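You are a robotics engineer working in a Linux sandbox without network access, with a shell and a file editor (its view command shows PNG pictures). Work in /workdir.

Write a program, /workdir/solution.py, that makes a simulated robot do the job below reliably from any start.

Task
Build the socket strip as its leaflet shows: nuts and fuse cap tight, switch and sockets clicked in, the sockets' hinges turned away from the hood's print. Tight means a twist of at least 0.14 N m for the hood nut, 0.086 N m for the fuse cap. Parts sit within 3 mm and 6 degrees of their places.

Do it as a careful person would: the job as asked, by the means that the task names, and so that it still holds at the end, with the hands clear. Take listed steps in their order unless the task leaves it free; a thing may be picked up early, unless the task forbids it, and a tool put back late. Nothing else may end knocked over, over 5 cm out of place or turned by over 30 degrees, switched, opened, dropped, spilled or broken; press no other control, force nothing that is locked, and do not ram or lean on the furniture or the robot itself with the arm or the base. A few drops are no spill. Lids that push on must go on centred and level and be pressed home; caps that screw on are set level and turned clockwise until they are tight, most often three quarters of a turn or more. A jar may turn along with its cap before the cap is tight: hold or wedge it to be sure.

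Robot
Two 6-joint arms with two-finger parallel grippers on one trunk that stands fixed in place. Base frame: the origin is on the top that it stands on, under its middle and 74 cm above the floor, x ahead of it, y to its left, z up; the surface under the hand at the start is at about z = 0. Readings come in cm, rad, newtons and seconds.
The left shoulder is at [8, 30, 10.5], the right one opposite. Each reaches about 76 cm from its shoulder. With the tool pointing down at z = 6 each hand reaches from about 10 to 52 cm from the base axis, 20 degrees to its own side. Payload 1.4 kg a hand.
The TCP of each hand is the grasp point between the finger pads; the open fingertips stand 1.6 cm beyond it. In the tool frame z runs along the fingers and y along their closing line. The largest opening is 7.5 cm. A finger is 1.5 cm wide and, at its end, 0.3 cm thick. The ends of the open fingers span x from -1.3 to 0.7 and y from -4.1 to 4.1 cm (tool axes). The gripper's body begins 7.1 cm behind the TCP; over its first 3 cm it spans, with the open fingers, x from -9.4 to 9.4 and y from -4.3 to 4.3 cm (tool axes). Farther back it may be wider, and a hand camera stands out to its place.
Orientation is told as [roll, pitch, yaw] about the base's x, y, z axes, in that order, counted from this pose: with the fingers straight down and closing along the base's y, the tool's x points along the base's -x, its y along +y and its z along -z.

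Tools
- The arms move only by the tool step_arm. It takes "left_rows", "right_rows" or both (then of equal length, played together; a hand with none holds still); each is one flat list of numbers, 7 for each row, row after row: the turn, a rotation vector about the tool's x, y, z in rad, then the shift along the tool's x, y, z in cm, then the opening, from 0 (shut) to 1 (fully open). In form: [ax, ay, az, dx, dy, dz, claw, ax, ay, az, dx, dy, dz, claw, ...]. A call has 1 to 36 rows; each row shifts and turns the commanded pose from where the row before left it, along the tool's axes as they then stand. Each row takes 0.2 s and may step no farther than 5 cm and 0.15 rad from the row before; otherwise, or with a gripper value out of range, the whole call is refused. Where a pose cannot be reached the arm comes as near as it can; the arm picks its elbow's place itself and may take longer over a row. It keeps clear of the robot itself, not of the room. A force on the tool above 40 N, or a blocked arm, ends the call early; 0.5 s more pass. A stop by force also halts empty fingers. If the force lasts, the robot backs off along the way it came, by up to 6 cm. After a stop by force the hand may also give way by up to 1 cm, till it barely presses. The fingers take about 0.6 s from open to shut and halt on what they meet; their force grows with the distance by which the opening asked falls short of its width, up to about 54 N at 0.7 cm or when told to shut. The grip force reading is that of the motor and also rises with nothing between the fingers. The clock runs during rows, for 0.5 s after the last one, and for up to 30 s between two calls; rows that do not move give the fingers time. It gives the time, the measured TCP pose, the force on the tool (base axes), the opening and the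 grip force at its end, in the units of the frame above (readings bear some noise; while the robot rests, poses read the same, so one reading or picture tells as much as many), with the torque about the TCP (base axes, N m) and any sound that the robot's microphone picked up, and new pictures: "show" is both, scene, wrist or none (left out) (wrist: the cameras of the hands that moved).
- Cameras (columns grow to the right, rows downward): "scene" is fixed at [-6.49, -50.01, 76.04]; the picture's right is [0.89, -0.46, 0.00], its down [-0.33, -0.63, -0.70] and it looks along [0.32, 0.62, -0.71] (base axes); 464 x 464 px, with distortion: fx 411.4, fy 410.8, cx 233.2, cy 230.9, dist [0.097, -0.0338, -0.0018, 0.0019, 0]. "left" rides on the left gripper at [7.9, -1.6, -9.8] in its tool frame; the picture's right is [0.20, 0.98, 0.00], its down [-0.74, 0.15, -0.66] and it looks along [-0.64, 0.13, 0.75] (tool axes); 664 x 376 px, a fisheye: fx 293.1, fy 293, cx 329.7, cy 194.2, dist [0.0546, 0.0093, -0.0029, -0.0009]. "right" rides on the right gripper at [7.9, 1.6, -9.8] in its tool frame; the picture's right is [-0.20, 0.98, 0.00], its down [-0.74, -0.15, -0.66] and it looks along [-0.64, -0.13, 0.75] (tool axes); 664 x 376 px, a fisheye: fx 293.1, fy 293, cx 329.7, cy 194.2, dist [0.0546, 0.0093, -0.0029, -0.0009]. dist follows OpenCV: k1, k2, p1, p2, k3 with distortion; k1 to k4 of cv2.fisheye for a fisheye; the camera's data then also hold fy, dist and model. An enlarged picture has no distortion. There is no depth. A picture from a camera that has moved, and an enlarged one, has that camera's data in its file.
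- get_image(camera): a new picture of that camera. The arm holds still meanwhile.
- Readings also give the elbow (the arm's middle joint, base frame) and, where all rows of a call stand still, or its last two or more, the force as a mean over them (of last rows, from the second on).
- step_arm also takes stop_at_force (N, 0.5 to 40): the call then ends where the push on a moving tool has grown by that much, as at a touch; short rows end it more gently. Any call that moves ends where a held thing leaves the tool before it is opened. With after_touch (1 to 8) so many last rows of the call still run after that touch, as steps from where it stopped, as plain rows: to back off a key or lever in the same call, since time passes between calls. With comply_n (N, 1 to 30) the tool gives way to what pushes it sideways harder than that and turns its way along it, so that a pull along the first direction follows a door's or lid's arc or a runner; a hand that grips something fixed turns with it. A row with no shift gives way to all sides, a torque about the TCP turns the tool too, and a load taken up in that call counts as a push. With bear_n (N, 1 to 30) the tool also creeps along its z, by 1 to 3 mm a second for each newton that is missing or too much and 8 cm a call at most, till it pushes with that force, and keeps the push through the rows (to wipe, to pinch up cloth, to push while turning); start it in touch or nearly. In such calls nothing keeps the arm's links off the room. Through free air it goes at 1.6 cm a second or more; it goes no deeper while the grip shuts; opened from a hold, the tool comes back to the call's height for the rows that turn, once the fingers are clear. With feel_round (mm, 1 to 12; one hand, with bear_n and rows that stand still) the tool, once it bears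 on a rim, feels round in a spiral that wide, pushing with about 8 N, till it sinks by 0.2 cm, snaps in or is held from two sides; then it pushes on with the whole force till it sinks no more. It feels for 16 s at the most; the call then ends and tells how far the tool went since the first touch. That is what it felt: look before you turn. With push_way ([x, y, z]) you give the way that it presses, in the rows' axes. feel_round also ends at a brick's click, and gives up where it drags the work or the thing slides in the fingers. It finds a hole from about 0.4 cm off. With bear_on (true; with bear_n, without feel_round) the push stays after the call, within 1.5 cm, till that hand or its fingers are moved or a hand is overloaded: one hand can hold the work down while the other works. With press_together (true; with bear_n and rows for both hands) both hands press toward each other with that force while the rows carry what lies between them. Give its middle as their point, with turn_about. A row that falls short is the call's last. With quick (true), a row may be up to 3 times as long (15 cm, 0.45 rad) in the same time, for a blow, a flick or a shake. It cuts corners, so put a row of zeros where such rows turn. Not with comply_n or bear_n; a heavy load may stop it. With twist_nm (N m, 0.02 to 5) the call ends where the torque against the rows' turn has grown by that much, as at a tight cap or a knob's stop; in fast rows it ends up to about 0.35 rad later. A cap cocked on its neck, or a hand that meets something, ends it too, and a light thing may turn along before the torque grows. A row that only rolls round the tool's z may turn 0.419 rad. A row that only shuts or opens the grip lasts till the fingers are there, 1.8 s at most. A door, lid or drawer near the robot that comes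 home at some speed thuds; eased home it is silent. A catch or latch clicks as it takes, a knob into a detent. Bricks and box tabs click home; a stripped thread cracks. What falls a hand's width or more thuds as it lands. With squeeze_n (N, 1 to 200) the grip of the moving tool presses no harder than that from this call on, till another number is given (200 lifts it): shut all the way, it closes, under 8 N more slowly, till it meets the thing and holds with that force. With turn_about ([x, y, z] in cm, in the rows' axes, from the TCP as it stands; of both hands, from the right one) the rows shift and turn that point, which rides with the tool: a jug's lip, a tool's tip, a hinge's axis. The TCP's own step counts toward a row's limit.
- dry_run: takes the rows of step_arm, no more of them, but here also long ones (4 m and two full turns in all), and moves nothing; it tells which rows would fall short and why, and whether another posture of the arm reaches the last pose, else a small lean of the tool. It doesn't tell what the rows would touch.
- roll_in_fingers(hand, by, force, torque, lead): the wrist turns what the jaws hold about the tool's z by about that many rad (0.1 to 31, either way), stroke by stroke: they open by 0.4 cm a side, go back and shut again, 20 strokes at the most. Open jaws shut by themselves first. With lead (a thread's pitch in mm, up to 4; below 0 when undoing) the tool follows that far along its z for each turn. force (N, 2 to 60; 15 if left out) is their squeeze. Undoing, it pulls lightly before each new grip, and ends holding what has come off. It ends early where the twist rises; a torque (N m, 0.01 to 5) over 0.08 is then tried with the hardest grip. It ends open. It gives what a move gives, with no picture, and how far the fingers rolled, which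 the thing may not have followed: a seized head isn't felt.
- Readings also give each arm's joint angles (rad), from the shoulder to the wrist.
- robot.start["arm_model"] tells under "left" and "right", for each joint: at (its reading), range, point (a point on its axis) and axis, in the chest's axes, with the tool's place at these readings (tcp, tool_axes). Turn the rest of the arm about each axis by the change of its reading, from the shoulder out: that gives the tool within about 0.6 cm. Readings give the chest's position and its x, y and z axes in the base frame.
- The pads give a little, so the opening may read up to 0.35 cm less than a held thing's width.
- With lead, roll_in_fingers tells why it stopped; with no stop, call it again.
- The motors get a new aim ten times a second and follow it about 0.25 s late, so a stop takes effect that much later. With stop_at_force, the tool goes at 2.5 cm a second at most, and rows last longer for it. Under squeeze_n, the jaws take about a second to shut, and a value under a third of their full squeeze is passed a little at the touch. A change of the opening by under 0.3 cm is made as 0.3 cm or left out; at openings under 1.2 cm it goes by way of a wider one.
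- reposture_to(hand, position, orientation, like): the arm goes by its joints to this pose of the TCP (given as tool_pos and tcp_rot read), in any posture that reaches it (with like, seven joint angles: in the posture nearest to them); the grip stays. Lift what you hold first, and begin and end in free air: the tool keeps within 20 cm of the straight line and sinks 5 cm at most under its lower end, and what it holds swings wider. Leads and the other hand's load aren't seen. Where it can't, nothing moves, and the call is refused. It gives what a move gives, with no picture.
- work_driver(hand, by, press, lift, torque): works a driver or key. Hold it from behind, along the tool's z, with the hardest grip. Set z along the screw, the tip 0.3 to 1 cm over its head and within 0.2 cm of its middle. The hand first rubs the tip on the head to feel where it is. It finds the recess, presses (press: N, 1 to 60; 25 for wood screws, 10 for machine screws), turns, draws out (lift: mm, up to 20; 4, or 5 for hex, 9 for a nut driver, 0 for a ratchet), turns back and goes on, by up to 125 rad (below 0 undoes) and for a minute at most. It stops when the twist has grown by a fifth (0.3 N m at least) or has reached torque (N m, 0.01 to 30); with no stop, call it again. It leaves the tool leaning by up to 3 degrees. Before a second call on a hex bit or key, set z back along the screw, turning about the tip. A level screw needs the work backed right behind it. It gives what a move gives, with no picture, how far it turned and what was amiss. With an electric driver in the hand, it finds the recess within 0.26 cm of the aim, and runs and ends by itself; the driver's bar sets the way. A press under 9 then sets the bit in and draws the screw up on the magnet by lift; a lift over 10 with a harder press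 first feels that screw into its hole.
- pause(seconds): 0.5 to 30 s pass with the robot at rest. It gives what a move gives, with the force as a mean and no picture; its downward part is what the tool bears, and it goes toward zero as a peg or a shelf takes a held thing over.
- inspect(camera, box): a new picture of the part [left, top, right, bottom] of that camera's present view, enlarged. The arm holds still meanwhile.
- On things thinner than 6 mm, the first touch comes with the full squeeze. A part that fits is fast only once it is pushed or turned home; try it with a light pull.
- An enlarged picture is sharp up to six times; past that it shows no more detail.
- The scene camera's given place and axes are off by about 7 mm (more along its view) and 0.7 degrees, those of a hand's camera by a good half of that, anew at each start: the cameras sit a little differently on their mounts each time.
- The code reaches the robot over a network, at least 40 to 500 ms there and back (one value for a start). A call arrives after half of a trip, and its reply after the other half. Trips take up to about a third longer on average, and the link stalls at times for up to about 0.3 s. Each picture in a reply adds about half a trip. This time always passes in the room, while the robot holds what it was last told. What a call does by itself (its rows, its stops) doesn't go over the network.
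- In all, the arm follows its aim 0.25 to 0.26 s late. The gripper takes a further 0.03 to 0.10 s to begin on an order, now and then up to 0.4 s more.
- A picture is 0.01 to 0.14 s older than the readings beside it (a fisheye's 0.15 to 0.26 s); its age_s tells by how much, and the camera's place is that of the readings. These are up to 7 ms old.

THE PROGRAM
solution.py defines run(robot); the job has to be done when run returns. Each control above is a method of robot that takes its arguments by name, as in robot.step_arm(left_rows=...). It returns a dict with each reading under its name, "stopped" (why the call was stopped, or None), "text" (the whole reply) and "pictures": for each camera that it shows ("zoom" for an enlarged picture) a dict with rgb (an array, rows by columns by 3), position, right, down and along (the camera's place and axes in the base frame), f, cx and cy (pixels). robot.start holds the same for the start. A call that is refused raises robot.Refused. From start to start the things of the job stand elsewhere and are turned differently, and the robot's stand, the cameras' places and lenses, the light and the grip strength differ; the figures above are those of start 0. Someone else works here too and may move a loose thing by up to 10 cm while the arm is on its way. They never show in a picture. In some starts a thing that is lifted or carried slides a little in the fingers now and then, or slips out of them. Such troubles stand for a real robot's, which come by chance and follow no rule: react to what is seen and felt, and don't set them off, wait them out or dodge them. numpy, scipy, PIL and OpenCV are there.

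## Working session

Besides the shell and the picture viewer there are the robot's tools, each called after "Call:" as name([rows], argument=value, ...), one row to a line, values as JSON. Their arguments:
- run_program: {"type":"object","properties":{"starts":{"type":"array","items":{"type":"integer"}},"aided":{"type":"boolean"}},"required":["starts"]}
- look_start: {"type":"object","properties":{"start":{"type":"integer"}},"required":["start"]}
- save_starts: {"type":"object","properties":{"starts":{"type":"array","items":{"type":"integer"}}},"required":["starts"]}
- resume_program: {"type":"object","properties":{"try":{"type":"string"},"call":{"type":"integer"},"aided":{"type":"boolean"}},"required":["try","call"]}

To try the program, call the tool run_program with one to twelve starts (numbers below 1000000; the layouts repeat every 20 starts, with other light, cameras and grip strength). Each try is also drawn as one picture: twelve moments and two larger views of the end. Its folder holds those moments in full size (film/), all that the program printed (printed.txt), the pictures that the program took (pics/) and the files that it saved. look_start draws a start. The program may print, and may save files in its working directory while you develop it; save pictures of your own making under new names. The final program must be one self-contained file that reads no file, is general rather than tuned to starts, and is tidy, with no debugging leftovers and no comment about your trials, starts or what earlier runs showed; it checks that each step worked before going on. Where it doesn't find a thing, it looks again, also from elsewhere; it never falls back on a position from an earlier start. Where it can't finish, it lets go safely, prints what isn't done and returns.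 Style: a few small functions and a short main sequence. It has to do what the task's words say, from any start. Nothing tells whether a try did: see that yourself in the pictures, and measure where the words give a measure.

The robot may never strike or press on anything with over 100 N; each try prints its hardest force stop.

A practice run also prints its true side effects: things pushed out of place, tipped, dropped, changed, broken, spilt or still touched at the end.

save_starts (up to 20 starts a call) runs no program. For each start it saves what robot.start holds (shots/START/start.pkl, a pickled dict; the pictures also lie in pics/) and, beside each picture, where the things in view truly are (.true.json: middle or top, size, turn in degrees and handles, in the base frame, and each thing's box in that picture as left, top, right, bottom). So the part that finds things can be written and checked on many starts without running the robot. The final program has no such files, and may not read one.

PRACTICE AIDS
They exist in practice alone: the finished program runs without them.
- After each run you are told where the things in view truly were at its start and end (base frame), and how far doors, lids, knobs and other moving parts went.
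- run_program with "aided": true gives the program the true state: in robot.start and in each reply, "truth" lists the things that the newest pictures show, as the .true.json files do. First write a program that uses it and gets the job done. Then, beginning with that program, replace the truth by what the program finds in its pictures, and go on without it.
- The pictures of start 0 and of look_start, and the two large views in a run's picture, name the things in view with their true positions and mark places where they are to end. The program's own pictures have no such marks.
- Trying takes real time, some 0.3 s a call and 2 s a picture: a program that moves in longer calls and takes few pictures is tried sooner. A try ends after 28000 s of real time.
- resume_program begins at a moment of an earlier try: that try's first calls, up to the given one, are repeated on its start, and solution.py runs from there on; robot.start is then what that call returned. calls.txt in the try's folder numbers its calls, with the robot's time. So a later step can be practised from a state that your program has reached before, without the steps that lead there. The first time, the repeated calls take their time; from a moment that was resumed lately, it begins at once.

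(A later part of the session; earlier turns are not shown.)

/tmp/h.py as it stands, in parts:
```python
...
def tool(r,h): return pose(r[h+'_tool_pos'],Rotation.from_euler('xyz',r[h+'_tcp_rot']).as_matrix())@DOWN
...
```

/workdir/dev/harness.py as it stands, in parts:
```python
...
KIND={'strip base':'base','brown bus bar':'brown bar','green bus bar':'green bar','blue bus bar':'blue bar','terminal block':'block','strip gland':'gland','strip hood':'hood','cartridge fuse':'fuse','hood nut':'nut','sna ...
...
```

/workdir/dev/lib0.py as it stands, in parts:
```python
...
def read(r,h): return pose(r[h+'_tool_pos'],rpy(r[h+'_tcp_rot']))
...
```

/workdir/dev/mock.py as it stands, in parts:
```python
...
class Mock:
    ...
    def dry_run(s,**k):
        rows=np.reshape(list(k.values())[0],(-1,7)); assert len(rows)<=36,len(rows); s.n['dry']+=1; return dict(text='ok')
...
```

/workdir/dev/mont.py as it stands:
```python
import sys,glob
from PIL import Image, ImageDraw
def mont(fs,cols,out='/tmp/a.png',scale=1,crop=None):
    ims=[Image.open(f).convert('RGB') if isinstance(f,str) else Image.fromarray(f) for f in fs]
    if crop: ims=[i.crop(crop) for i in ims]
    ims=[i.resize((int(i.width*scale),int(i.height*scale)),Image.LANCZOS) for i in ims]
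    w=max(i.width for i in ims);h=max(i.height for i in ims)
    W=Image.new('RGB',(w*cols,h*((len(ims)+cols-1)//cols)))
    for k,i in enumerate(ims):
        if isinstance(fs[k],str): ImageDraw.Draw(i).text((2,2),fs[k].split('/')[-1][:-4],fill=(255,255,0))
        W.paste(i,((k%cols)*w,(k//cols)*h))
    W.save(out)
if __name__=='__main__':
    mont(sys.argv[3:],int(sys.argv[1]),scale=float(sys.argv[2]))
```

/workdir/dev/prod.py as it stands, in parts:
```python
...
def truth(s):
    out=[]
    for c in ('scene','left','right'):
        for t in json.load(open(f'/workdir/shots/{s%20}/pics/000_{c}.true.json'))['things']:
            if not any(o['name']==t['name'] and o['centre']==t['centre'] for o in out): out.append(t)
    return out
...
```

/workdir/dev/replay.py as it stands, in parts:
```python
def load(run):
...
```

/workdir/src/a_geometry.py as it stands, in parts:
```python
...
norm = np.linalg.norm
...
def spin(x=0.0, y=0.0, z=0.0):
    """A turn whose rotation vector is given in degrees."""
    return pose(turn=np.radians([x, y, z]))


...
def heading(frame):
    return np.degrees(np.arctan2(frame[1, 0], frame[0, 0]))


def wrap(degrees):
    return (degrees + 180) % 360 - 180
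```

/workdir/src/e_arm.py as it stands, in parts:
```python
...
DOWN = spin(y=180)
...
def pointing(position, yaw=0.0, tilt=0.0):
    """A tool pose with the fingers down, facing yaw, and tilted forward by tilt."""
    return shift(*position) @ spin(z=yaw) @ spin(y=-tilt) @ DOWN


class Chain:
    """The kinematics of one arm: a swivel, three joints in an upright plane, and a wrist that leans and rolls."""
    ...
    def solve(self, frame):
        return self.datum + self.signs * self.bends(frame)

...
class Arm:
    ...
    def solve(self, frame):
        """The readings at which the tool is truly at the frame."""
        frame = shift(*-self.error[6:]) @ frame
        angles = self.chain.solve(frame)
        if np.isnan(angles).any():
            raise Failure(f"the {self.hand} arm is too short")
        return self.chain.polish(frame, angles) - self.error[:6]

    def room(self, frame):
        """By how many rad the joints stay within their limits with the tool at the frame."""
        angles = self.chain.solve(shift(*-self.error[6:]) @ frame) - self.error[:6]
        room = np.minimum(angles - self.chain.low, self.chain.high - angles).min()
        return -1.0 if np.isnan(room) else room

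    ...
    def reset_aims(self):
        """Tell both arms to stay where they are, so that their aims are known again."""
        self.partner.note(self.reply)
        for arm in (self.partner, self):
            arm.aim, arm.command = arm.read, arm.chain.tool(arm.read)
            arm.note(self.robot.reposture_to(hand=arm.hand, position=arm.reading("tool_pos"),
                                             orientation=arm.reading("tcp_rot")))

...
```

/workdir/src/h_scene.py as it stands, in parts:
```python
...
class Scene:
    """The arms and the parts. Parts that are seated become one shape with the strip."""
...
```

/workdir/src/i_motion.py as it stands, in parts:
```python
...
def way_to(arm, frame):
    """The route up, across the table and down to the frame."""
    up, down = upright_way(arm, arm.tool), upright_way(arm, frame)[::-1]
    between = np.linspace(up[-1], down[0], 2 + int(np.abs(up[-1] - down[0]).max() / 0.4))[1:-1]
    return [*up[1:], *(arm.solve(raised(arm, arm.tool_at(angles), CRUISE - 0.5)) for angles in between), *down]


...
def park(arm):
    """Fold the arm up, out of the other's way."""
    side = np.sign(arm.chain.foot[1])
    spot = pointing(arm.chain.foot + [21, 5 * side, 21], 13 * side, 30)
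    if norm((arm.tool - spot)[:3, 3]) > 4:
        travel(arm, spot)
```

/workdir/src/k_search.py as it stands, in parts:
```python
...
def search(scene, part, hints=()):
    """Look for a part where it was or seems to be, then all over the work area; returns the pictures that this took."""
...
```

```bash
cd /workdir && cat dev/plan_all.py dev/fake.py dev/sub.py; ls runs/040_start209 | grep -v fit0 | head -40
```

```text
exec(open('/workdir/dev/prod.py').read()); exec(open('/workdir/dev/harness.py').read())
def world(s):
    class R: start=pickle.load(open(f'/workdir/shots/{s%20}/start.pkl','rb')); Refused=KeyError
    scene=Scene(R); aided(scene,truth(s)); return scene
can_reach=lambda arm,tool: bool(way_to(arm,tool))
def plan(s,verbose=False):
    scene=world(s); out=[]; t0=time.process_time()
    if s>=20:
        g=np.random.default_rng(s)
        for p in scene.parts:
            if p.frame is not None and p is not scene.fuse: p.frame=shift(*g.normal(0,.8 if p is scene.strip else .35,2))@p.frame@spin(z=g.normal(0,2))
        scene.fuse.frame=scene.holder.frame@shift(z=.4) if scene.holder.frame is not None else None
        for a in scene.arms: a.error[:6]=g.normal(0,1,6)*[.01,.02,.025,.06,.03,.04]; a.error[6:]=-a.chain.motion(a.read)[1][:3]@a.error[:6]
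    for part in scene.kit:
        if part.frame is None: out.append(part.kind+'?'); scene.seat(part); continue
        txt=part.kind[:3]+':'
        for k in range(3):
            try: g,direct=choose_grip(scene,part)
            except Failure as e: txt+='NONE(%s)'%e; break
            if direct: txt+=g.arm.hand[0].upper()+'%.0f'%g.cost+('t%d'%g.tilt if g.tilt else ''); break
            txt+='%s%d,%d/%.0f>'%(g.arm.hand[0],g.tilt,g.lean,g.cost); part.frame=g.goal
        out.append(txt); scene.seat(part)
    return f'{s} '+' '.join(out)+' cpu%.0f'%(time.process_time()-t0)
if __name__=='__main__':
    from multiprocessing import Pool
    for l in Pool(2).imap(plan,[int(a) for a in sys.argv[1:]] or range(20)): print(l,flush=True)
# replays a recorded run: Fake(run,first) answers each call after `first` with the recorded reply
class Done(Exception): pass
def read_log(run):
    f=open(f'/workdir/runs/{run}/log.pkl','rb')
    while True:
        try: yield pickle.load(f)
        except EOFError: return
class Fake:
    class Refused(Exception): pass
    def __init__(s,run,first=0,last=10**9):
        s.log=read_log(run); s.start=_unpack(next(s.log)); s.first=first; s.last=last
    def __getattr__(s,name):
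        def call(**k):
            for n,nm,kk,r in s.log:
                if n>s.last: break
                if n>s.first:
                    assert nm==name,(n,nm,name)
                    if isinstance(r,str): raise s.Refused(r)
                    return _unpack(r)
            raise Done
        return call
def replay(run,first,last):
    """scene after replaying from a checkpoint (or the start) up to call last; also the frames of the stack"""
    d='/tmp/rp/'+run; os.makedirs(d,exist_ok=True); os.chdir(d); open('res.txt','w'); open('fits.pkl','w')
    try:
        if first: scene=resume(Fake(run,first,last),run,first,True); go_on(scene)
        else: scene=Scene(Tap(Fake(run,0,last),0,True)); survey(scene); go_on(scene)
    except Done as e:
        tb=e.__traceback__; stack={}
        while tb: stack[tb.tb_frame.f_code.co_name]=tb.tb_frame.f_locals; tb=tb.tb_next
        return scene,stack
    return scene,{}
def sub(f,*pairs):
    f='/workdir/'+f; s=open(f).read()
    for a,b in zip(pairs[::2],pairs[1::2]):
        assert s.count(a)==1,(f,s.count(a),a); s=s.replace(a,b)
    open(f,'w').write(s)
def cut(f,start,end,new):
    """replace from the text start up to (not including) the text end (None: to the end)"""
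    f='/workdir/'+f; s=open(f).read(); assert s.count(start)==1,(f,s.count(start),start); i=s.index(start); j=len(s) if end is None else s.index(end,i+1)
    open(f,'w').write(s[:i]+new+s[j:])
calls.txt
film
film.png
fits.pkl
log.pkl
pics
printed.txt
res.txt
solution.py
state103.pkl
state124.pkl
state155.pkl
state211.pkl
state236.pkl
state328.pkl
state61.pkl
state82.pkl
trace.txt
```

```bash
cd /workdir && sed -n '/^\[32[89]\]/,/^\[35[5]\]/p' runs/040_start209/trace.txt | cut -c1-420 | head -50; echo; grep -A0 dry_run runs/040_start213/trace.txt | sed -n '/^\[21[5-9]\]/,/^\[242\]/p' | cut -c1-330 | head -14
```

```text
[328] step_arm {'left_rows': 7} t 774.3 [33.85, 43.72, 7.92] F [-1.6, -1.3, -2.2] w 3.35 
[328] RES ==== CHECKPOINT nut
[329] dry_run {'left_rows': 23} t None None F None w None left hand would fall short: row 22 (row 22: the arm would meet the robot's body; short by 1.4 cm and 0.0 rad; no clear posture reaches the last pose from here; it does with the tool turned by [0.122, 0.227, 0.0] rad about the base axes)
[330] dry_run {'left_rows': 19} t None None F None w None every row is in reach
[331] step_arm {'left_rows': 18} t 779.5 [12.7, 21.64, 3.79] F [-0.2, 0.6, 2.1] w 3.35 
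[332]   fit nut q=0.65 n=200 d=[-0.7   1.13  0.12] [ 0.   0.5 -1.4]
[332]   spot nut q=0.66 n=201 (11.5 23.1 0.1|-1)
[332]   fit nut q=0.65 n=200 d=[-0.7   1.13  0.12] [ 0.   0.5 -1.4]
[332]   fit nut q=0.66 n=201 d=[-0.69  1.14  0.12] [ 0.   0.1 -0.3]
[332] RES pick nut (11.5 23.1 0.0|0) left cost 3.3 yaw 0 tilt 0 lean 0 to (31.5 16.9 5.8|-124)
[333] step_arm {'left_rows': 1} t 781.2 [12.44, 21.91, 3.27] F [0.9, -1.9, 1.1] w 3.35 left hand out of reach, approached as far as the arm can: row 1 (row 1: the arm would meet the robot's body; short by 1.4 cm and 0.017 rad)
[333] RES    ! left hand out of reach, approached as far as the arm can: row 1 (row 1: the arm would meet the robot's body; short by 1.4 cm and 0.017 rad)
[334] reposture_to {'hand': 'right'} t 782.3 [26.89, -35.0, 21.2] F [0.2, -0.1, 0.7] w 7.49 
[335] reposture_to {'hand': 'left'} t 783.3 [12.44, 21.89, 3.28] F [-0.2, -0.2, 0.3] w 3.35 
[336] step_arm {'left_rows': 9} t 784.3 [12.46, 21.9, 3.24] F [0.3, -1.8, 2.0] w 3.35 left hand out of reach, approached as far as the arm can: row 1 (row 1: the arm would meet the robot's body; short by 1.4 cm and 0.017 rad)
[336] RES    ! left hand out of reach, approached as far as the arm can: row 1 (row 1: the arm would meet the robot's body; short by 1.4 cm and 0.017 rad)
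[337] reposture_to {'hand': 'right'} t 785.4 [26.89, -35.0, 21.2] F [-0.4, 0.3, 0.5] w 7.49 
[338] reposture_to {'hand': 'left'} t 786.4 [12.43, 21.9, 3.24] F [-0.2, 0.1, 0.7] w 3.35 
[339] step_arm {'left_rows': 9} t 787.4 [12.46, 21.91, 3.23] F [-0.8, -1.3, -0.1] w 3.35 left hand out of reach, approached as far as the arm can: row 1 (row 1: the arm would meet the robot's body; short by 2.2 cm and 0.017 rad)
[339] RES    ! left hand out of reach, approached as far as the arm can: row 1 (row 1: the arm would meet the robot's body; short by 2.2 cm and 0.017 rad)
[340] reposture_to {'hand': 'right'} t 788.4 [26.89, -35.0, 21.2] F [0.2, -0.2, -0.7] w 7.49 
[341] reposture_to {'hand': 'left'} t 789.4 [12.43, 21.9, 3.24] F [0.3, 0.4, -0.2] w 3.35 
[341] RES FAILURE the left hand does not get to its grip
[342] step_arm {'left_rows': 10} t 792.3 [12.38, 21.97, 5.98] F [0.5, -0.5, -1.7] w 3.35 
[343] step_arm {'left_rows': 6} t 794.3 [12.27, 22.07, 8.83] F [0.0, 0.6, -2.4] w 3.35 
[343] RES SEARCH strip
[344] dry_run {'left_rows': 9} t None None F None w None every row is in reach
[345] step_arm {'left_rows': 9} t 797.2 [32.1, 31.07, 16.41] F [-3.5, -1.1, -2.3] w 7.49 
[346]   spot strip q=0.54 n=367 (33.0 30.9 -0.1|-93)
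[346] RES place strip (32.7 30.9 0.0|-93)
[347] dry_run {'left_rows': 27} t None None F None w None left hand would fall short: row 19, 20, 21, 22, 23, 24, 25, 26, 27 (row 19: the arm would meet the robot's body; short by 1.1 cm and 0.14 rad; no clear posture reaches the last pose from here)
[348] dry_run {'left_rows': 23} t None None F None w None left hand would fall short: row 16, 17, 18, 19, 20, 21, 22, 23 (row 16: the arm would meet the robot's body; short by 1.1 cm and 0.122 rad; no clear posture reaches the last pose from here)
[349] dry_run {'left_rows': 27} t None None F None w None left hand would fall short: row 19, 20, 21, 22, 23, 24, 25, 26, 27 (row 19: the arm would meet the robot's body; short by 1.1 cm and 0.14 rad; no clear posture reaches the last pose from here)
[350] step_arm {'left_rows': 9} t 808.5 [27.36, 35.11, 21.32] F [2.1, -1.2, 2.2] w 7.49 
[351] dry_run {'right_rows': 25} t None None F None w None right hand would fall short: row 21, 22, 23, 24 (row 21: the arm would meet the other arm; short by 0.8 cm and 0.017 rad; no clear posture reaches the last pose from here; it does with the tool turned by [0.122, 0.227, 0.0] rad about the base axes)
[352] dry_run {'left_rows': 27} t None None F None w None left hand would fall short: row 19, 20, 21, 22, 23, 24, 25, 26, 27 (row 19: the arm would meet the robot's body; short by 1.1 cm and 0.14 rad; no clear posture reaches the last pose from here)
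[353] dry_run {'left_rows': 27} t None None F None w None left hand would fall short: row 19, 20, 21, 22, 23, 24, 25, 26, 27 (row 19: the arm would meet the robot's body; short by 0.9 cm and 0.14 rad; no clear posture reaches the last pose from here)
[354] dry_run {'left_rows': 32} t None None F None w None left hand would fall short: row 22, 23, 24, 25, 26, 27, 28, 29, 30, 31, 32 (row 22: the arm would meet the robot's body; short by 0.6 cm and 0.087 rad; no clear posture reaches the last pose from here)
[355] dry_run {'left_rows': 27} t None None F None w None left hand would fall short: row 19, 20, 21, 22, 23, 24, 25, 26, 27 (row 19: the arm would meet the robot's body; short by 1.1 cm and 0.14 rad; no clear posture reaches the last pose from here)

[215] dry_run {'left_rows': 28} t None None F None w None left hand would fall short: row 21, 22, 23, 24, 25, 26, 27, 28 (row 21: the arm would meet the robot's body; short by 0.3 cm and 0.07 rad; no clear posture reaches the last pose from here)
[216] dry_run {'left_rows': 32} t None None F None w None left hand would fall short: row 22, 23, 24, 25, 26, 27, 28, 29, 30, 31, 32 (row 22: the arm would meet the robot's body; short by 0.2 cm and 0.07 rad; no clear posture reaches the last pose from here)
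[217] dry_run {'left_rows': 12} t None None F None w None left hand would fall short: row 6, 7, 8, 9, 10, 11, 12 (row 6: the arm would meet the robot's body; short by 2.8 cm and 0.07 rad; no clear posture reaches the last pose from here)
[218] dry_run {'left_rows': 13} t None None F None w None left hand would fall short: row 7, 8, 9, 10, 11, 12, 13 (row 7: the arm would meet the robot's body; short by 3.2 cm and 0.017 rad; no clear posture reaches the last pose from here)
[219] dry_run {'left_rows': 36} t None None F None w None left hand would fall short: row 23, 24, 25, 26, 27, 28, 29, 30, 31, 32, 33, 34, 35, 36 (row 23: the arm would meet the robot's body; short by 0.3 cm and 0.122 rad; no clear posture reaches the last pose from here)
[220] dry_run {'left_rows': 23} t None None F None w None left hand would fall short: row 14, 15, 16, 17, 18, 19, 20, 21, 22, 23 (row 14: the arm would meet the robot's body; short by 0.6 cm and 0.087 rad; no clear posture reaches the last pose from here; it does with the tool turned by [0.07, 0.244, 0.0] rad about the base axes
[221] dry_run {'left_rows': 17} t None None F None w None left hand would fall short: row 11, 12, 13, 14, 15, 16, 17 (row 11: the arm would meet the robot's body; short by 0.9 cm and 0.052 rad; no clear posture reaches the last pose from here)
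[222] dry_run {'left_rows': 32} t None None F None w None left hand would fall short: row 22, 23, 24, 25, 26, 27, 28, 29, 30, 31, 32 (row 22: the arm would meet the robot's body; short by 0.2 cm and 0.07 rad; no clear posture reaches the last pose from here)
[223] dry_run {'left_rows': 13} t None None F None w None left hand would fall short: row 7, 8, 9, 10, 11, 12, 13 (row 7: the arm would meet the robot's body; short by 3.2 cm and 0.017 rad; no clear posture reaches the last pose from here)
[224] dry_run {'left_rows': 36} t None None F None w None left hand would fall short: row 23, 24, 25, 26, 27, 28, 29, 30, 31, 32, 33, 34, 35, 36 (row 23: the arm would meet the robot's body; short by 0.3 cm and 0.122 rad; no clear posture reaches the last pose from here)
[225] dry_run {'left_rows': 28} t None None F None w None left hand would fall short: row 21, 22, 23, 24, 25, 26, 27, 28 (row 21: the arm would meet the robot's body; short by 0.3 cm and 0.07 rad; no clear posture reaches the last pose from here)
[226] dry_run {'left_rows': 12} t None None F None w None left hand would fall short: row 6, 7, 8, 9, 10, 11, 12 (row 6: the arm would meet the robot's body; short by 2.8 cm and 0.07 rad; no clear posture reaches the last pose from here)
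[227] dry_run {'left_rows': 13} t None None F None w None left hand would fall short: row 7, 8, 9, 10, 11, 12, 13 (row 7: the arm would meet the robot's body; short by 3.3 cm and 0.087 rad; no clear posture reaches the last pose from here)
[228] dry_run {'left_rows': 29} t None None F None w None left hand would fall short: row 19, 20, 21, 22, 23, 24, 25, 26, 27, 28, 29 (row 19: the arm would meet the robot's body; short by 0.2 cm and 0.052 rad; no clear posture reaches the last pose from here)
```

```bash
cd /workdir && grep dry_run runs/040_start215/trace.txt | sed -n '/^\[6[7-9]\]/,/^\[99\]/p' | cut -c1-330 | head -30
```

```text
[68] dry_run {'left_rows': 19} t None None F None w None left hand would fall short: row 15, 16, 17, 18 (row 15: the arm would meet the robot's body; short by 0.8 cm and 0.0 rad; another posture of the arm reaches the last pose)
[69] dry_run {'left_rows': 19} t None None F None w None left hand would fall short: row 16, 17, 18 (row 16: the arm would meet the robot's body; short by 1.4 cm and 0.0 rad; another posture of the arm reaches the last pose)
[70] dry_run {'left_rows': 19} t None None F None w None left hand would fall short: row 15, 16, 17, 18 (row 15: the arm would meet the robot's body; short by 1.5 cm and 0.0 rad; no clear posture reaches the last pose from here; it does with the tool turned by [-0.244, -0.052, -0.035] rad about the base axes)
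[71] dry_run {'left_rows': 19} t None None F None w None left hand would fall short: row 15, 16, 17, 18 (row 15: the arm would meet the robot's body; short by 0.8 cm and 0.0 rad; another posture of the arm reaches the last pose)
[72] dry_run {'left_rows': 19} t None None F None w None left hand would fall short: row 15, 16, 17, 18 (row 15: the arm would meet the robot's body; short by 1.1 cm and 0.0 rad; no clear posture reaches the last pose from here; it does with the tool turned by [-0.262, -0.052, 0.0] rad about the base axes)
[73] dry_run {'left_rows': 19} t None None F None w None left hand would fall short: row 16, 17, 18 (row 16: the arm would meet the robot's body; short by 1.4 cm and 0.0 rad; another posture of the arm reaches the last pose)
[74] dry_run {'left_rows': 22} t None None F None w None left hand would fall short: row 15, 16, 17, 18, 19, 20, 21 (row 15: the arm would meet the robot's body; short by 1.1 cm and 0.122 rad; no clear posture reaches the last pose from here; it does with the tool turned by [0.14, 0.209, 0.052] rad about the base axes)
[75] dry_run {'left_rows': 19} t None None F None w None left hand would fall short: row 15, 16, 17, 18 (row 15: the arm would meet the robot's body; short by 1.3 cm and 0.0 rad; no clear posture reaches the last pose from here; it does with the tool turned by [-0.227, 0.122, 0.07] rad about the base axes)
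[76] dry_run {'left_rows': 19} t None None F None w None left hand would fall short: row 16, 17, 18 (row 16: the arm would meet the robot's body; short by 1.4 cm and 0.0 rad; another posture of the arm reaches the last pose)
[77] dry_run {'left_rows': 19} t None None F None w None left hand would fall short: row 15, 16, 17, 18 (row 15: the arm would meet the robot's body; short by 1.5 cm and 0.0 rad; no clear posture reaches the last pose from here; it does with the tool turned by [-0.244, -0.052, -0.035] rad about the base axes)
[78] dry_run {'left_rows': 22} t None None F None w None left hand would fall short: row 17, 18, 19, 20, 21 (row 17: the arm would meet the robot's body; short by 1.6 cm and 0.0 rad; no clear posture reaches the last pose from here; it does with the tool turned by [-0.052, 0.262, 0.0] rad about the base axes)
[79] dry_run {'left_rows': 22} t None None F None w None left hand would fall short: row 19 (row 19: the arm would meet the robot's body; short by 0.6 cm and 0.0 rad; another posture of the arm reaches the last pose)
[80] dry_run {'left_rows': 19} t None None F None w None left hand would fall short: row 15, 16, 17, 18 (row 15: the arm would meet the robot's body; short by 1.4 cm and 0.0 rad; no clear posture reaches the last pose from here; it does with the tool turned by [-0.209, 0.122, 0.087] rad about the base axes)
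[81] dry_run {'left_rows': 19} t None None F None w None left hand would fall short: row 16, 17, 18 (row 16: the arm would meet the robot's body; short by 1.4 cm and 0.0 rad; another posture of the arm reaches the last pose)
[82] dry_run {'left_rows': 19} t None None F None w None left hand would fall short: row 15, 16, 17, 18 (row 15: the arm would meet the robot's body; short by 1.5 cm and 0.0 rad; no clear posture reaches the last pose from here; it does with the tool turned by [-0.244, -0.052, -0.035] rad about the base axes)
[83] dry_run {'left_rows': 22} t None None F None w None left hand would fall short: row 14, 15, 16, 17, 18, 19, 20, 21 (row 14: the arm would meet the robot's body; short by 0.8 cm and 0.105 rad; no clear posture reaches the last pose from here; it does with the tool turned by [-0.052, 0.227, 0.14] rad about the base axes)
[84] dry_run {'left_rows': 22} t None None F None w None left hand would fall short: row 17, 18, 19, 20, 21 (row 17: the arm would meet the robot's body; short by 1.6 cm and 0.0 rad; no clear posture reaches the last pose from here; it does with the tool turned by [-0.052, 0.262, 0.0] rad about the base axes)
[85] dry_run {'left_rows': 19} t None None F None w None left hand would fall short: row 16, 17, 18 (row 16: the arm would meet the robot's body; short by 0.7 cm and 0.0 rad; another posture of the arm reaches the last pose)
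[86] dry_run {'left_rows': 19} t None None F None w None left hand would fall short: row 15, 16, 17, 18 (row 15: the arm would meet the robot's body; short by 0.3 cm and 0.0 rad; another posture of the arm reaches the last pose)
[87] dry_run {'left_rows': 20} t None None F None w None left hand would fall short: row 16, 17, 18, 19 (row 16: the arm would meet the robot's body; short by 0.6 cm and 0.0 rad; another posture of the arm reaches the last pose)
[88] dry_run {'left_rows': 19} t None None F None w None left hand would fall short: row 15, 16, 17, 18 (row 15: the arm would meet the robot's body; short by 1.6 cm and 0.0 rad; no clear posture reaches the last pose from here; it does with the tool turned by [-0.227, 0.14, 0.0] rad about the base axes)
[89] dry_run {'left_rows': 21} t None None F None w None left hand would fall short: row 15, 16, 17, 18, 19, 20 (row 15: the arm would meet the robot's body; short by 0.9 cm and 0.122 rad; no clear posture reaches the last pose from here; it does with the tool turned by [-0.052, 0.244, 0.07] rad about the base axes)
[90] dry_run {'left_rows': 19} t None None F None w None left hand would fall short: row 16, 17, 18 (row 16: the arm would meet the robot's body; short by 1.4 cm and 0.0 rad; another posture of the arm reaches the last pose)
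[91] dry_run {'left_rows': 22} t None None F None w None left hand would fall short: row 14, 15, 16, 17, 18, 19, 20, 21 (row 14: the arm would meet the robot's body; short by 0.6 cm and 0.07 rad; no clear posture reaches the last pose from here; it does with the tool turned by [-0.105, 0.489, 0.14] rad about the base axes)
[92] dry_run {'left_rows': 19} t None None F None w None left hand would fall short: row 15, 16, 17, 18 (row 15: the arm would meet the robot's body; short by 1.5 cm and 0.0 rad; no clear posture reaches the last pose from here; it does with the tool turned by [-0.244, -0.052, -0.035] rad about the base axes)
[93] dry_run {'left_rows': 19} t None None F None w None left hand would fall short: row 15, 16, 17, 18 (row 15: the arm would meet the robot's body; short by 0.3 cm and 0.0 rad; another posture of the arm reaches the last pose)
[94] dry_run {'left_rows': 19} t None None F None w None left hand would fall short: row 15, 16, 17, 18 (row 15: the arm would meet the robot's body; short by 1.6 cm and 0.0 rad; no clear posture reaches the last pose from here; it does with the tool turned by [-0.227, 0.14, 0.0] rad about the base axes)
[95] dry_run {'left_rows': 19} t None None F None w None left hand would fall short: row 15, 16, 17, 18 (row 15: the arm would meet the robot's body; short by 0.4 cm and 0.0 rad; another posture of the arm reaches the last pose)
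[96] dry_run {'left_rows': 19} t None None F None w None left hand would fall short: row 14, 15, 16, 17, 18 (row 14: the arm would meet the robot's body; short by 0.5 cm and 0.0 rad; no clear posture reaches the last pose from here; it does with the tool turned by [-0.506, -0.087, -0.07] rad about the base axes)
[97] dry_run {'left_rows': 22} t None None F None w None left hand would fall short: row 14, 15, 16, 17, 18, 19, 20, 21 (row 14: the arm would meet the robot's body; short by 0.6 cm and 0.07 rad; no clear posture reaches the last pose from here; it does with the tool turned by [-0.105, 0.489, 0.14] rad about the base axes)
```

```bash
cd /workdir && export OMP_NUM_THREADS=1 && cat dev/prod.py | head -40; cat dev/build.py; cat > /tmp/near.py <<'E'
exec(open('/workdir/dev/prod.py').read()); exec(open('/workdir/dev/harness.py').read())
for s in range(20):
    out=[]
    T=truth(s)
    for t in T:
        if t['name'] in KIND:
            c=np.array(t['centre'][:2]); 
            d=min(norm(c-(6,30)),norm(c-(6,-30))); 
            if d<16 or norm(c)<17: out.append('%s(%.1f,%.1f|%.0f r%.1f)'%(KIND[t['name']],*c,t['yaw'],min(d,norm(c))))
    print(s,len([t for t in T if t['name'] in KIND]),' '.join(out))
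E
python3 /tmp/near.py
```

```text
# loads the production modules into the caller's globals:  exec(open('/workdir/dev/prod.py').read())
import glob,pickle,json,sys,os,time
sys.path.insert(0,'/workdir/dev')
_src=globals().get('SRC','/workdir/src')
for _f in sorted(glob.glob(_src+'/[a-z]_*.py')): exec(compile(open(_f).read(),_f,'exec'))
from mont import mont
np.set_printoptions(precision=3,suppress=True,linewidth=200)
def draw(pic,body,others=(),im=None,k=1.5,gain=1.):
    if im is None: im=cv2.convertScaleAbs(cv2.resize(pic.rgb,None,fx=k,fy=k,interpolation=cv2.INTER_CUBIC),alpha=gain)
    e=outline(pic,body,others,spacing=4,limit=3000)
    if len(e.points)<2: return im
    o,s=edge_offsets(pic,body.frame,e,3); ok=(s*np.exp(-.5*(o/1.6)**2)).max(1)
    for p,g in zip((pic.pixels(apply(body.frame,e.points))+.5)*k-.5,ok):
        cv2.circle(im,tuple(np.round(p*16).astype(int)),12,(0,255,255) if g>.3 else (255,0,255),-1,cv2.LINE_AA,4)
    return im
def truth(s):
    out=[]
    for c in ('scene','left','right'):
        for t in json.load(open(f'/workdir/shots/{s%20}/pics/000_{c}.true.json'))['things']:
            if not any(o['name']==t['name'] and o['centre']==t['centre'] for o in out): out.append(t)
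    return out
class Recorder:
    """wraps the robot and logs every call"""
    def __init__(s,robot): s.robot=robot; s.start=robot.start; s.Refused=robot.Refused; s.log=[]
    def __getattr__(s,name):
        f=getattr(s.robot,name)
        def call(**k):
            r=f(**k); s.log.append((name,k,dict(r))); return r
        return call
    def save(s,**extra): pickle.dump(dict(start=dict(s.start),log=s.log,**extra),open('log.pkl','wb'))
# python3 dev/build.py [clean|log]: writes solution.py
import glob,sys,ast,builtins,symtable
parts=[open(f).read().strip('\n') for f in sorted(glob.glob('/workdir/src/[a-z]_*.py'))]
text='\n\n\n'.join(parts)+'\n'
top=symtable.symtable(text,'s','exec'); known={s.get_name() for s in top.get_symbols() if s.is_assigned() or s.is_imported() or s.is_namespace()}|set(dir(builtins)); used=set()
def walk(t):
    for s in t.get_symbols():
        if s.is_referenced() and (s.is_global() or t is top):
            used.add(s.get_name())
            if s.get_name() not in known: print('UNDEFINED',s.get_name(),'in',t.get_name())
    for c in t.get_children(): walk(c)
walk(top); print('unused:',sorted(known-used-set(dir(builtins))),'lines',text.count('\n'),'longest',max(map(len,text.split('\n'))))
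mode=sys.argv[1] if sys.argv[1:] else ''
if mode=='clean': open('/workdir/solution.py','w').write(text)
if mode=='log':
    prod=open('/workdir/dev/prod.py').read(); draw=prod[prod.index('np.set_print'):prod.index('def truth')]
    open('/workdir/solution.py','w').write(text+'\n\n'+draw+open('/workdir/dev/harness.py').read())
0 15 brown bar(21.2,31.3|8 r15.3) blue bar(12.4,-0.3|-77 r12.4) nut(15.8,-17.5|98 r15.9)
1 15 nut(10.4,2.7|-179 r10.7)
2 15 socket(14.8,-6.8|-42 r16.3) socket(12.1,3.0|-52 r12.5)
3 14 green bar(17.8,38.0|174 r14.3) nut(16.0,21.2|15 r13.3) cap(10.0,-0.8|-109 r10.0)
4 15 socket(15.8,3.5|177 r16.2) switch(10.0,43.6|-172 r14.2)
5 15 socket(12.8,-8.2|77 r15.2) cap(19.1,21.7|51 r15.5)
6 15 block(15.5,35.4|-38 r10.9)
7 15 blue bar(21.2,34.0|13 r15.7) block(13.4,-5.4|-16 r14.4) socket(1.8,-11.6|-110 r11.7)
8 15 block(13.6,41.9|116 r14.1) gland(15.5,26.2|17 r10.2) socket(12.7,8.0|-140 r15.0) cap(17.7,32.1|5 r11.9)
9 15 block(12.1,37.2|-1 r9.4) nut(12.0,23.0|19 r9.2) socket(13.6,5.9|-166 r14.8) switch(18.5,24.5|132 r13.7)
10 15 
11 15 blue bar(15.0,23.5|111 r11.1) socket(13.4,-8.0|-177 r15.6)
12 15 gland(9.6,45.4|-16 r15.8) socket(17.6,31.8|159 r11.7) socket(14.0,20.0|-178 r12.8) switch(12.1,6.5|-91 r13.7)
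13 15 gland(15.6,25.3|-63 r10.7) nut(15.1,30.9|-69 r9.1)
14 15 brown bar(20.3,36.8|17 r15.8) nut(12.7,2.8|-46 r13.0)
15 15 brown bar(12.5,42.4|102 r14.0) socket(13.2,2.6|-22 r13.5)
16 15 brown bar(21.5,33.3|-21 r15.8) nut(9.9,15.8|95 r14.7) nut(14.7,4.3|-54 r15.3)
17 14 blue bar(18.5,35.7|-106 r13.7)
18 15 blue bar(14.2,16.8|-80 r15.5) gland(14.5,-1.4|-133 r14.6) switch(8.4,-1.5|158 r8.5)
19 15 blue bar(5.0,16.2|154 r13.8) nut(14.9,19.0|-85 r14.1) nut(7.8,-0.6|-134 r7.8) socket(18.5,-22.4|177 r14.6)
```

```bash
cd /workdir && cp solution.py dev/old/solution040.py && cat > solution.py <<'E'
exec(open('/workdir/dev/prod.py').read())
import re
def run(robot):
    scene=Scene(robot); scene.arms[0].reset_aims()
    for a in scene.arms: park(a)
    g=np.random.default_rng(int(abs(robot.start['left_tool_pos'][0]*1000))); data=[]; t0=time.time()
    while time.time()-t0<330:
        kind=g.choice(['own','own','own','pole','pole','other'])
        arm=scene.arms[g.integers(2) if kind=='pole' else int(kind=='other')]
        c={'own':arm.chain.foot,'pole':np.zeros(3),'other':arm.partner.chain.foot}[kind]
        a=np.radians(g.uniform(-115,115)); u=np.array([np.cos(a),np.sin(a),0]); z=g.choice([1.9,g.uniform(1.9,10)])
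        yaw=g.uniform(0,360); tilt=g.uniform(-45,50); lean=g.choice([0,g.uniform(-25,25)])
        if kind=='other': yaw=g.uniform(50,120); tilt=g.uniform(20,60)
        fr=[pointing(c+u*r+[0,0,z],yaw,tilt)@spin(x=lean) for r in np.linspace(22,5.5,23)]
        fr=list(itertools.takewhile(lambda f:arm.room(f)>.02,itertools.dropwhile(lambda f:arm.room(f)<=.02,fr)))
        if len(fr)<6 or norm((fr[-1][:3,3]-c)[:2])>14: continue
        arm.opening=g.uniform(1.5,6)
        try: lead=way_to(arm,fr[0])
        except Failure: continue
        lead=lead[::max(1,len(lead)//4)][1:]+[lead[-1]]
        n0=len(arm.rows(lead,5)[0]); route=lead+[arm.solve(f) for f in fr[1:]]
        rows,_=arm.rows(route,5)
        if len(rows)>36 or len(rows)!=n0+len(fr)-1: continue
        try: t=robot.dry_run(**{arm.hand+'_rows':rows.ravel().tolist()})['text']
        except robot.Refused as e: t='REFUSED '+str(e)
        data.append(dict(kind=kind,hand=arm.hand,angles=np.array(route[len(lead)-1:]),n0=n0,opening=arm.opening,text=t,other=arm.partner.read))
    pickle.dump(dict(start=dict(robot.start),data=data),open('probe.pkl','wb')); print(len(data))
E
```

```text
(no output)
```

Call:
run_program(starts=[10,14], aided=true)

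```text
start 10: the program ran to its end; ended at 83 s after 508 calls; force stops 0; side effects: none; picture: runs/041_start10/film.png
truly, at the start (base frame, cm): strip base middle [31.8, 11.5, 2.9], turned -90.0 degrees; brown bus bar middle [22.2, 35.4, 0.7], turned 2.0 degrees; green bus bar middle [26.5, 39.8, 0.7], turned 0.0 degrees; blue bus bar middle [31.5, 30.3, 0.7], turned -4.0 degrees; terminal block middle [15.9, 8.3, 0.8], turned 13.0 degrees; strip gland middle [46.2, 30.1, 1.2], turned 177.0 degrees; strip hood middle [46.5, 6.4, 1.9], turned -98.0 degrees; cartridge fuse middle [52.3, 28.5, 2.0], turned -102.0 degrees; hood nut middle [24.3, -21.0, 0.6], turned -102.0 degrees; hood nut middle [20.0, 12.9, 0.6], turned 169.0 degrees; snap-in socket middle [15.5, -11.8, 1.8], turned 33.0 degrees; snap-in socket middle [34.9, -18.0, 1.8], turned -109.0 degrees; snap-in socket middle [23.1, 3.7, 1.8], turned 105.0 degrees; rocker switch middle [21.0, 23.7, 1.4], turned -112.0 degrees; fuse cap middle [24.6, 11.0, 0.8], turned 64.0 degrees; rail nut middle [40.3, -30.5, 0.9], turned -90.0 degrees
truly, at the end (base frame, cm): strip base middle [31.8, 11.5, 2.9], turned -90.0 degrees; brown bus bar middle [22.2, 35.4, 0.7], turned 2.0 degrees; green bus bar middle [26.5, 39.8, 0.7], turned 0.0 degrees; blue bus bar middle [31.5, 30.3, 0.7], turned -4.0 degrees; terminal block middle [15.9, 8.3, 0.8], turned 13.0 degrees; strip gland middle [46.2, 30.1, 1.2], turned 177.0 degrees; strip hood middle [46.5, 6.4, 1.9], turned -98.0 degrees; cartridge fuse middle [52.3, 28.5, 2.0], turned -102.0 degrees; hood nut middle [24.3, -21.0, 0.6], turned -102.0 degrees; hood nut middle [20.0, 12.9, 0.6], turned 169.0 degrees; snap-in socket middle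 [15.5, -11.8, 1.8], turned 33.0 degrees; snap-in socket middle [34.9, -18.0, 1.8], turned -109.0 degrees; snap-in socket middle [23.1, 3.7, 1.8], turned 105.0 degrees; rocker switch middle [21.0, 23.7, 1.4], turned -112.0 degrees; fuse cap middle [24.6, 11.0, 0.8], turned 64.0 degrees; mounting rail middle [29.8, -37.0, 0.4], turned 0.0 degrees
504

start 14: the program ran to its end; ended at 90 s after 504 calls; force stops 0; side effects: none; picture: runs/041_start14/film.png
truly, at the start (base frame, cm): strip base middle [32.6, 12.3, 2.9], turned -88.0 degrees; brown bus bar middle [20.3, 36.8, 0.7], turned 17.0 degrees; green bus bar middle [18.5, 7.3, 0.7], turned -104.0 degrees; blue bus bar middle [29.7, 31.1, 0.7], turned -5.0 degrees; terminal block middle [25.3, 14.7, 0.8], turned 161.0 degrees; strip gland middle [35.1, 36.7, 1.2], turned -4.0 degrees; strip hood middle [44.7, 11.4, 1.9], turned -86.0 degrees; cartridge fuse middle [42.3, 36.0, 2.0], turned -86.0 degrees; hood nut middle [12.7, 2.8, 0.6], turned -46.0 degrees; hood nut middle [52.5, 4.3, 0.6], turned -86.0 degrees; snap-in socket middle [24.8, -19.6, 1.8], turned 174.0 degrees; snap-in socket middle [29.3, -11.8, 1.8], turned -110.0 degrees; snap-in socket middle [43.5, -16.5, 1.8], turned 129.0 degrees; rocker switch middle [13.1, 12.3, 1.4], turned -85.0 degrees; fuse cap middle [24.4, 25.6, 0.8], turned -55.0 degrees; rail nut middle [40.3, -30.5, 0.9], turned -90.0 degrees
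truly, at the end (base frame, cm): strip base middle [32.6, 12.3, 2.9], turned -88.0 degrees; brown bus bar middle [20.3, 36.8, 0.7], turned 17.0 degrees; green bus bar middle [18.5, 7.3, 0.7], turned -104.0 degrees; blue bus bar middle [29.7, 31.1, 0.7], turned -5.0 degrees; terminal block middle [25.3, 14.7, 0.8], turned 161.0 degrees; strip gland middle [35.1, 36.7, 1.2], turned -4.0 degrees; strip hood middle [44.7, 11.4, 1.9], turned -86.0 degrees; cartridge fuse middle [42.3, 36.0, 2.0], turned -86.0 degrees; hood nut middle [12.7, 2.8, 0.6], turned -46.0 degrees; hood nut middle [52.5, 4.3, 0.6], turned -86.0 degrees; snap-in socket middle [24.8, -19.6, 1.8], turned 174.0 degrees; snap-in socket middle [29.3, -11.8, 1.8], turned -110.0 degrees; snap-in socket middle [43.5, -16.5, 1.8], turned 129.0 degrees; rocker switch middle [13.1, 12.3, 1.4], turned -85.0 degrees; fuse cap middle [24.4, 25.6, 0.8], turned -55.0 degrees; mounting rail middle [29.8, -37.0, 0.4], turned 0.0 degrees
500
```

```bash
cd /workdir && cp dev/old/solution040.py solution.py && export OMP_NUM_THREADS=1 && cat > dev/probes.py <<'E'
exec(open('/workdir/dev/prod.py').read())
import re,collections
def probes():
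    out=[]
    for s in (10,14):
        d=pickle.load(open(f'/workdir/runs/041_start{s}/probe.pkl','rb')); ch={h:Chain(d['start'],h) for h in('left','right')}
        for p in d['data']:
            m=re.search(r'fall short: row ([\d, ]+) \(row \d+: ([^;]*);',p['text'])
            p['why']=m[2] if m else p['text'][:30]; rows=[int(x) for x in m[1].split(',')] if m else []
            p['bad']=[r-p['n0'] for r in rows]  # index into angles
            p['chain']=ch[p['hand']]; p['chain2']=ch['left' if p['hand']=='right' else 'right']
            out.append(p)
    return out
if __name__=='__main__':
    P=probes(); print(collections.Counter((p['kind'],p['why'],bool(p['bad']) and min(p['bad'])<=0) for p in P))
    for k in('own','pole','other'):
        print(k)
        for p in [p for p in P if p['kind']==k][:22]:
            c={'own':p['chain'].foot,'pole':np.zeros(3),'other':p['chain2'].foot}[k]; i=min(p['bad'],default=len(p['angles'])); 
            if i<=0: continue
            F=p['chain'].tool(p['angles'][i-1]); d=F[:3,3]-c; a=np.degrees(np.arctan2(d[1],d[0]))
            print('%s a%.0f r%.1f z%.1f relyaw %.0f'%(p['hand'][0],a,norm(d[:2]),d[2],wrap(heading(F@DOWN)-a)),'zaxis',(spin(z=-a)@F)[:3,2].round(2),p['bad'][:1],len(p['bad']),len(p['angles']),p['why'][-12:])
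E
python3 dev/probes.py
```

```text
Counter({(np.str_('own'), "the arm would meet the robot's body", False): 400, (np.str_('pole'), "the arm would meet the robot's body", False): 162, (np.str_('own'), "the arm would meet the robot's body", True): 111, (np.str_('pole'), "the arm would meet the robot's body", True): 102, (np.str_('pole'), 'the arm would meet the other arm', True): 51, (np.str_('other'), "the arm would meet the robot's body", False): 49, (np.str_('other'), "the arm would meet the robot's body", True): 39, (np.str_('other'), 'the arm would meet the other arm', True): 37, (np.str_('other'), 'the arm would meet the other arm', False): 36, (np.str_('pole'), 'every row is in reach', False): 13, (np.str_('own'), 'every row is in reach', False): 4})
own
l a52 r13.0 z6.5 relyaw 89 zaxis [ 0.01  0.54 -0.84] [13] 1 14 robot's body
l a81 r17.5 z1.9 relyaw 63 zaxis [ 0.24  0.62 -0.75] [7] 10 17 robot's body
l a67 r15.2 z1.9 relyaw 42 zaxis [ 0.04 -0.11 -0.99] [10] 13 23 robot's body
l a-34 r13.0 z1.9 relyaw -25 zaxis [-0.32  0.38 -0.87] [13] 10 23 robot's body
l a35 r11.5 z8.4 relyaw -42 zaxis [ 0.42 -0.37 -0.83] [15] 4 19 robot's body
l a-47 r13.0 z9.2 relyaw -72 zaxis [ 0.2  -0.6  -0.77] [13] 1 14 robot's body
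l a93 r17.5 z1.9 relyaw -71 zaxis [ 0.17 -0.49 -0.85] [7] 14 21 robot's body
l a-61 r13.7 z1.9 relyaw -45 zaxis [-0.38 -0.08 -0.92] [12] 11 23 robot's body
l a13 r13.7 z3.5 relyaw 110 zaxis [-0.07  0.26 -0.96] [12] 11 23 robot's body
l a111 r22.0 z1.9 relyaw -122 zaxis [ 0.34  0.26 -0.9 ] [1] 22 23 robot's body
l a-36 r11.5 z1.9 relyaw 13 zaxis [-0.38 -0.4  -0.84] [15] 8 23 robot's body
l a-73 r16.0 z1.9 relyaw 88 zaxis [-0.   -0.11 -0.99] [9] 14 23 robot's body
l a95 r14.5 z1.9 relyaw -61 zaxis [-0.31  0.57 -0.76] [11] 12 23 robot's body
l a34 r12.2 z2.5 relyaw 65 zaxis [-0.15 -0.4  -0.9 ] [14] 9 23 robot's body
l a-8 r12.2 z1.9 relyaw 23 zaxis [-0.12 -0.25 -0.96] [14] 9 23 robot's body
l a80 r13.7 z1.9 relyaw 40 zaxis [-0.08 -0.07 -0.99] [12] 11 23 robot's body
pole
r a-13 r7.7 z6.4 relyaw 108 zaxis [-0.31  0.27 -0.91] [20] 3 23 robot's body
l a32 r7.8 z6.8 relyaw -73 zaxis [-0.31 -0.32 -0.9 ] [20] 3 23 robot's body
r a-35 r10.0 z1.9 relyaw 77 zaxis [-0.1   0.17 -0.98] [17] 6 23 robot's body
r a21 r9.2 z1.9 relyaw 50 zaxis [ 0.05 -0.02 -1.  ] [18] 5 23 robot's body
l a27 r11.5 z1.9 relyaw -119 zaxis [-0.04 -0.07 -1.  ] [15] 8 23 robot's body
l a22 r7.0 z1.9 relyaw -40 zaxis [-0.54  0.45 -0.72] [18] 2 20 robot's body
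r a62 r21.2 z1.9 relyaw -80 zaxis [-0.01  0.08 -1.  ] [2] 21 23 robot's body
r a-108 r8.5 z1.9 relyaw -45 zaxis [-0.04  0.15 -0.99] [19] 4 23 robot's body
l a33 r9.3 z2.3 relyaw -37 zaxis [ 0.37 -0.14 -0.92] [18] 5 23 robot's body
l a-5 r5.5 z9.0 relyaw -40 zaxis [ 0.18 -0.11 -0.98] [] 0 23  is in reach
l a19 r7.8 z5.1 relyaw -30 zaxis [-0.1   0.22 -0.97] [20] 3 23 robot's body
r a16 r17.5 z4.9 relyaw -173 zaxis [ 0.54  0.07 -0.84] [1] 16 17 robot's body
r a-21 r10.0 z5.2 relyaw 81 zaxis [-0.04 -0.24 -0.97] [17] 6 23 robot's body
other
r a-6 r13.7 z3.5 relyaw 64 zaxis [ 0.27  0.77 -0.57] [12] 11 23 he other arm
r a-51 r14.5 z1.9 relyaw 112 zaxis [-0.14  0.36 -0.92] [11] 11 22 robot's body
r a-97 r13.0 z6.1 relyaw -164 zaxis [-0.49 -0.12 -0.87] [13] 10 23 robot's body
r a-43 r13.0 z1.9 relyaw 127 zaxis [-0.39  0.51 -0.77] [13] 10 23 robot's body
r a-62 r14.5 z3.3 relyaw 146 zaxis [-0.68  0.46 -0.57] [11] 12 23 robot's body
r a-86 r13.8 z4.3 relyaw 164 zaxis [-0.37  0.03 -0.93] [12] 11 23 robot's body
r a-22 r11.5 z7.8 relyaw 97 zaxis [-0.08  0.6  -0.8 ] [15] 8 23 he other arm
r a-54 r12.3 z1.9 relyaw 169 zaxis [-0.79  0.16 -0.6 ] [14] 9 23 robot's body
r a-23 r13.8 z1.9 relyaw 87 zaxis [ 0.05  0.77 -0.64] [12] 11 23 robot's body
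r a-58 r15.3 z1.9 relyaw 130 zaxis [-0.37  0.44 -0.82] [10] 13 23 robot's body
```

```bash
cd /workdir && export OMP_NUM_THREADS=1 && cat > dev/selffit.py <<'E'
exec(open('/workdir/dev/probes.py').read().split("if __name__")[0])
from scipy.optimize import least_squares
P=probes(); B=[]; G=[]
for p in P:
    i=min(p['bad'],default=len(p['angles']))
    if i<=0: continue
    G+=[p['chain'].tool(p['angles'][j]) for j in (i-1,max(i-4,0))]
    if p['bad'] and 'body' in p['why']: B.append((p['chain'].tool((p['angles'][i-1]+p['angles'][i])/2),p['kind'],p['opening'],p['hand']))
F=np.array([b[0] for b in B]); G=np.array(G)
def boxd(X,lo,hi):
    d=np.maximum(np.array(lo)-X,X-np.array(hi)); return norm(np.maximum(d,0),axis=-1)+np.minimum(d.max(-1),0)
def cyl(X,c,r,h):
    d=np.stack([norm(X[...,:2]-c,axis=-1)-r,X[...,2]-h],-1); return norm(np.maximum(d,0),axis=-1)+np.minimum(d.max(-1),0)
def body(X,b):
    X=X.copy(); X[...,1]=abs(X[...,1])
    return np.stack([cyl(X,(0,0),b[0],60),cyl(X,(0,0),b[1],b[2]),cyl(X,(b[3],30),b[4],b[5]),boxd(X,(b[6],30-b[8],-5),(b[7],30+b[8],b[9]))],-1)
def dist(F,v):
    S=v[10:].reshape(-1,4); X=np.einsum('nij,kj->nki',F[:,:3,:3],S[:,:3])+F[:,None,:3,3]
    return body(X,v[:10])-S[None,:,3,None]
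def resid(v): return np.r_[dist(F,v).min((1,2)),np.minimum(dist(G,v).min((1,2)),0),.02*(v-v0)]
if __name__=='__main__':
  for S in ([(0,0,0,4),(-4,0,-9,6)],[(0,0,0,4),(-4,0,-9,6),(6,0,-9,4),(-2,0,-4,4)],[(0,0,0,4),(-4,0,-9,6),(6,0,-9,4),(-2,0,-4,4),(-4.4,0,-15,5),(-4,3,-8,4),(-4,-3,-8,4)]):
    v0=np.r_[2.5,4.9,4,6,4,8,2.4,9.4,10,2,np.ravel(S)]
    r=least_squares(resid,v0,loss='soft_l1',f_scale=.3); d=dist(F,r.x); e=d.min((1,2))
    print(r.x[:10].round(1),r.x[10:].reshape(-1,4).round(1).tolist(),'rms',e.std().round(2),np.percentile(e,[1,5,50,95,99]).round(2))
    print(collections.Counter(tuple(map(int,np.unravel_index(x.argmin(),x.shape))) for x in d))
E
python3 dev/selffit.py
```

```text
[11.6 14.7 14.   6.2 15.6 20.3 -6.8 19.4 19.7 14.1] [[-0.8, 3.4, -0.7, -7.7], [-2.0, -0.7, -8.9, -3.3]] rms 1.5 [-2.28 -1.38  0.24  3.79  5.09]
Counter({(1, 3): 166, (1, 2): 166, (0, 3): 80, (1, 1): 76, (0, 2): 46, (1, 0): 45, (0, 1): 23, (0, 0): 9})
[-2.5  2.1  2.9  6.1  2.3 11.9  5.8  6.8  7.6  4. ] [[-0.6, 3.3, -0.5, 5.1], [-3.4, -0.4, -7.7, 10.4], [9.6, -1.8, -9.7, 4.6], [-2.0, 0.0, -4.0, 4.0]] rms 1.03 [-1.95 -1.36  0.26  2.04  3.22]
Counter({(1, 3): 126, (1, 2): 124, (0, 3): 93, (2, 2): 72, (1, 1): 64, (0, 1): 36, (1, 0): 34, (0, 2): 24, (2, 3): 17, (2, 0): 11, (2, 1): 10})
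[-2.4  1.5  5.   6.   2.5 12.7  5.7  6.7  7.4  4.9] [[-0.3, -3.9, -2.9, 5.5], [-4.0, 0.0, -9.0, 6.0], [9.2, -1.7, -10.7, 4.6], [-0.8, 3.6, -1.6, 5.3], [-12.9, 3.3, -20.4, 4.5], [-3.4, 2.7, -7.2, 7.7], [-6.4, -3.5, -6.7, 6.6]] rms 0.79 [-1.54 -0.89  0.15  1.61  2.52]
Counter({(3, 3): 97, (2, 2): 73, (0, 3): 61, (5, 2): 54, (5, 3): 40, (0, 2): 38, (0, 1): 33, (3, 1): 31, (3, 2): 29, (6, 3): 26, (5, 1): 23, (6, 2): 21, (6, 1): 19, (2, 3): 15, (5, 0): 11, (4, 0): 10, (2, 1): 10, (2, 0): 9, (6, 0): 8, (0, 0): 3})
```

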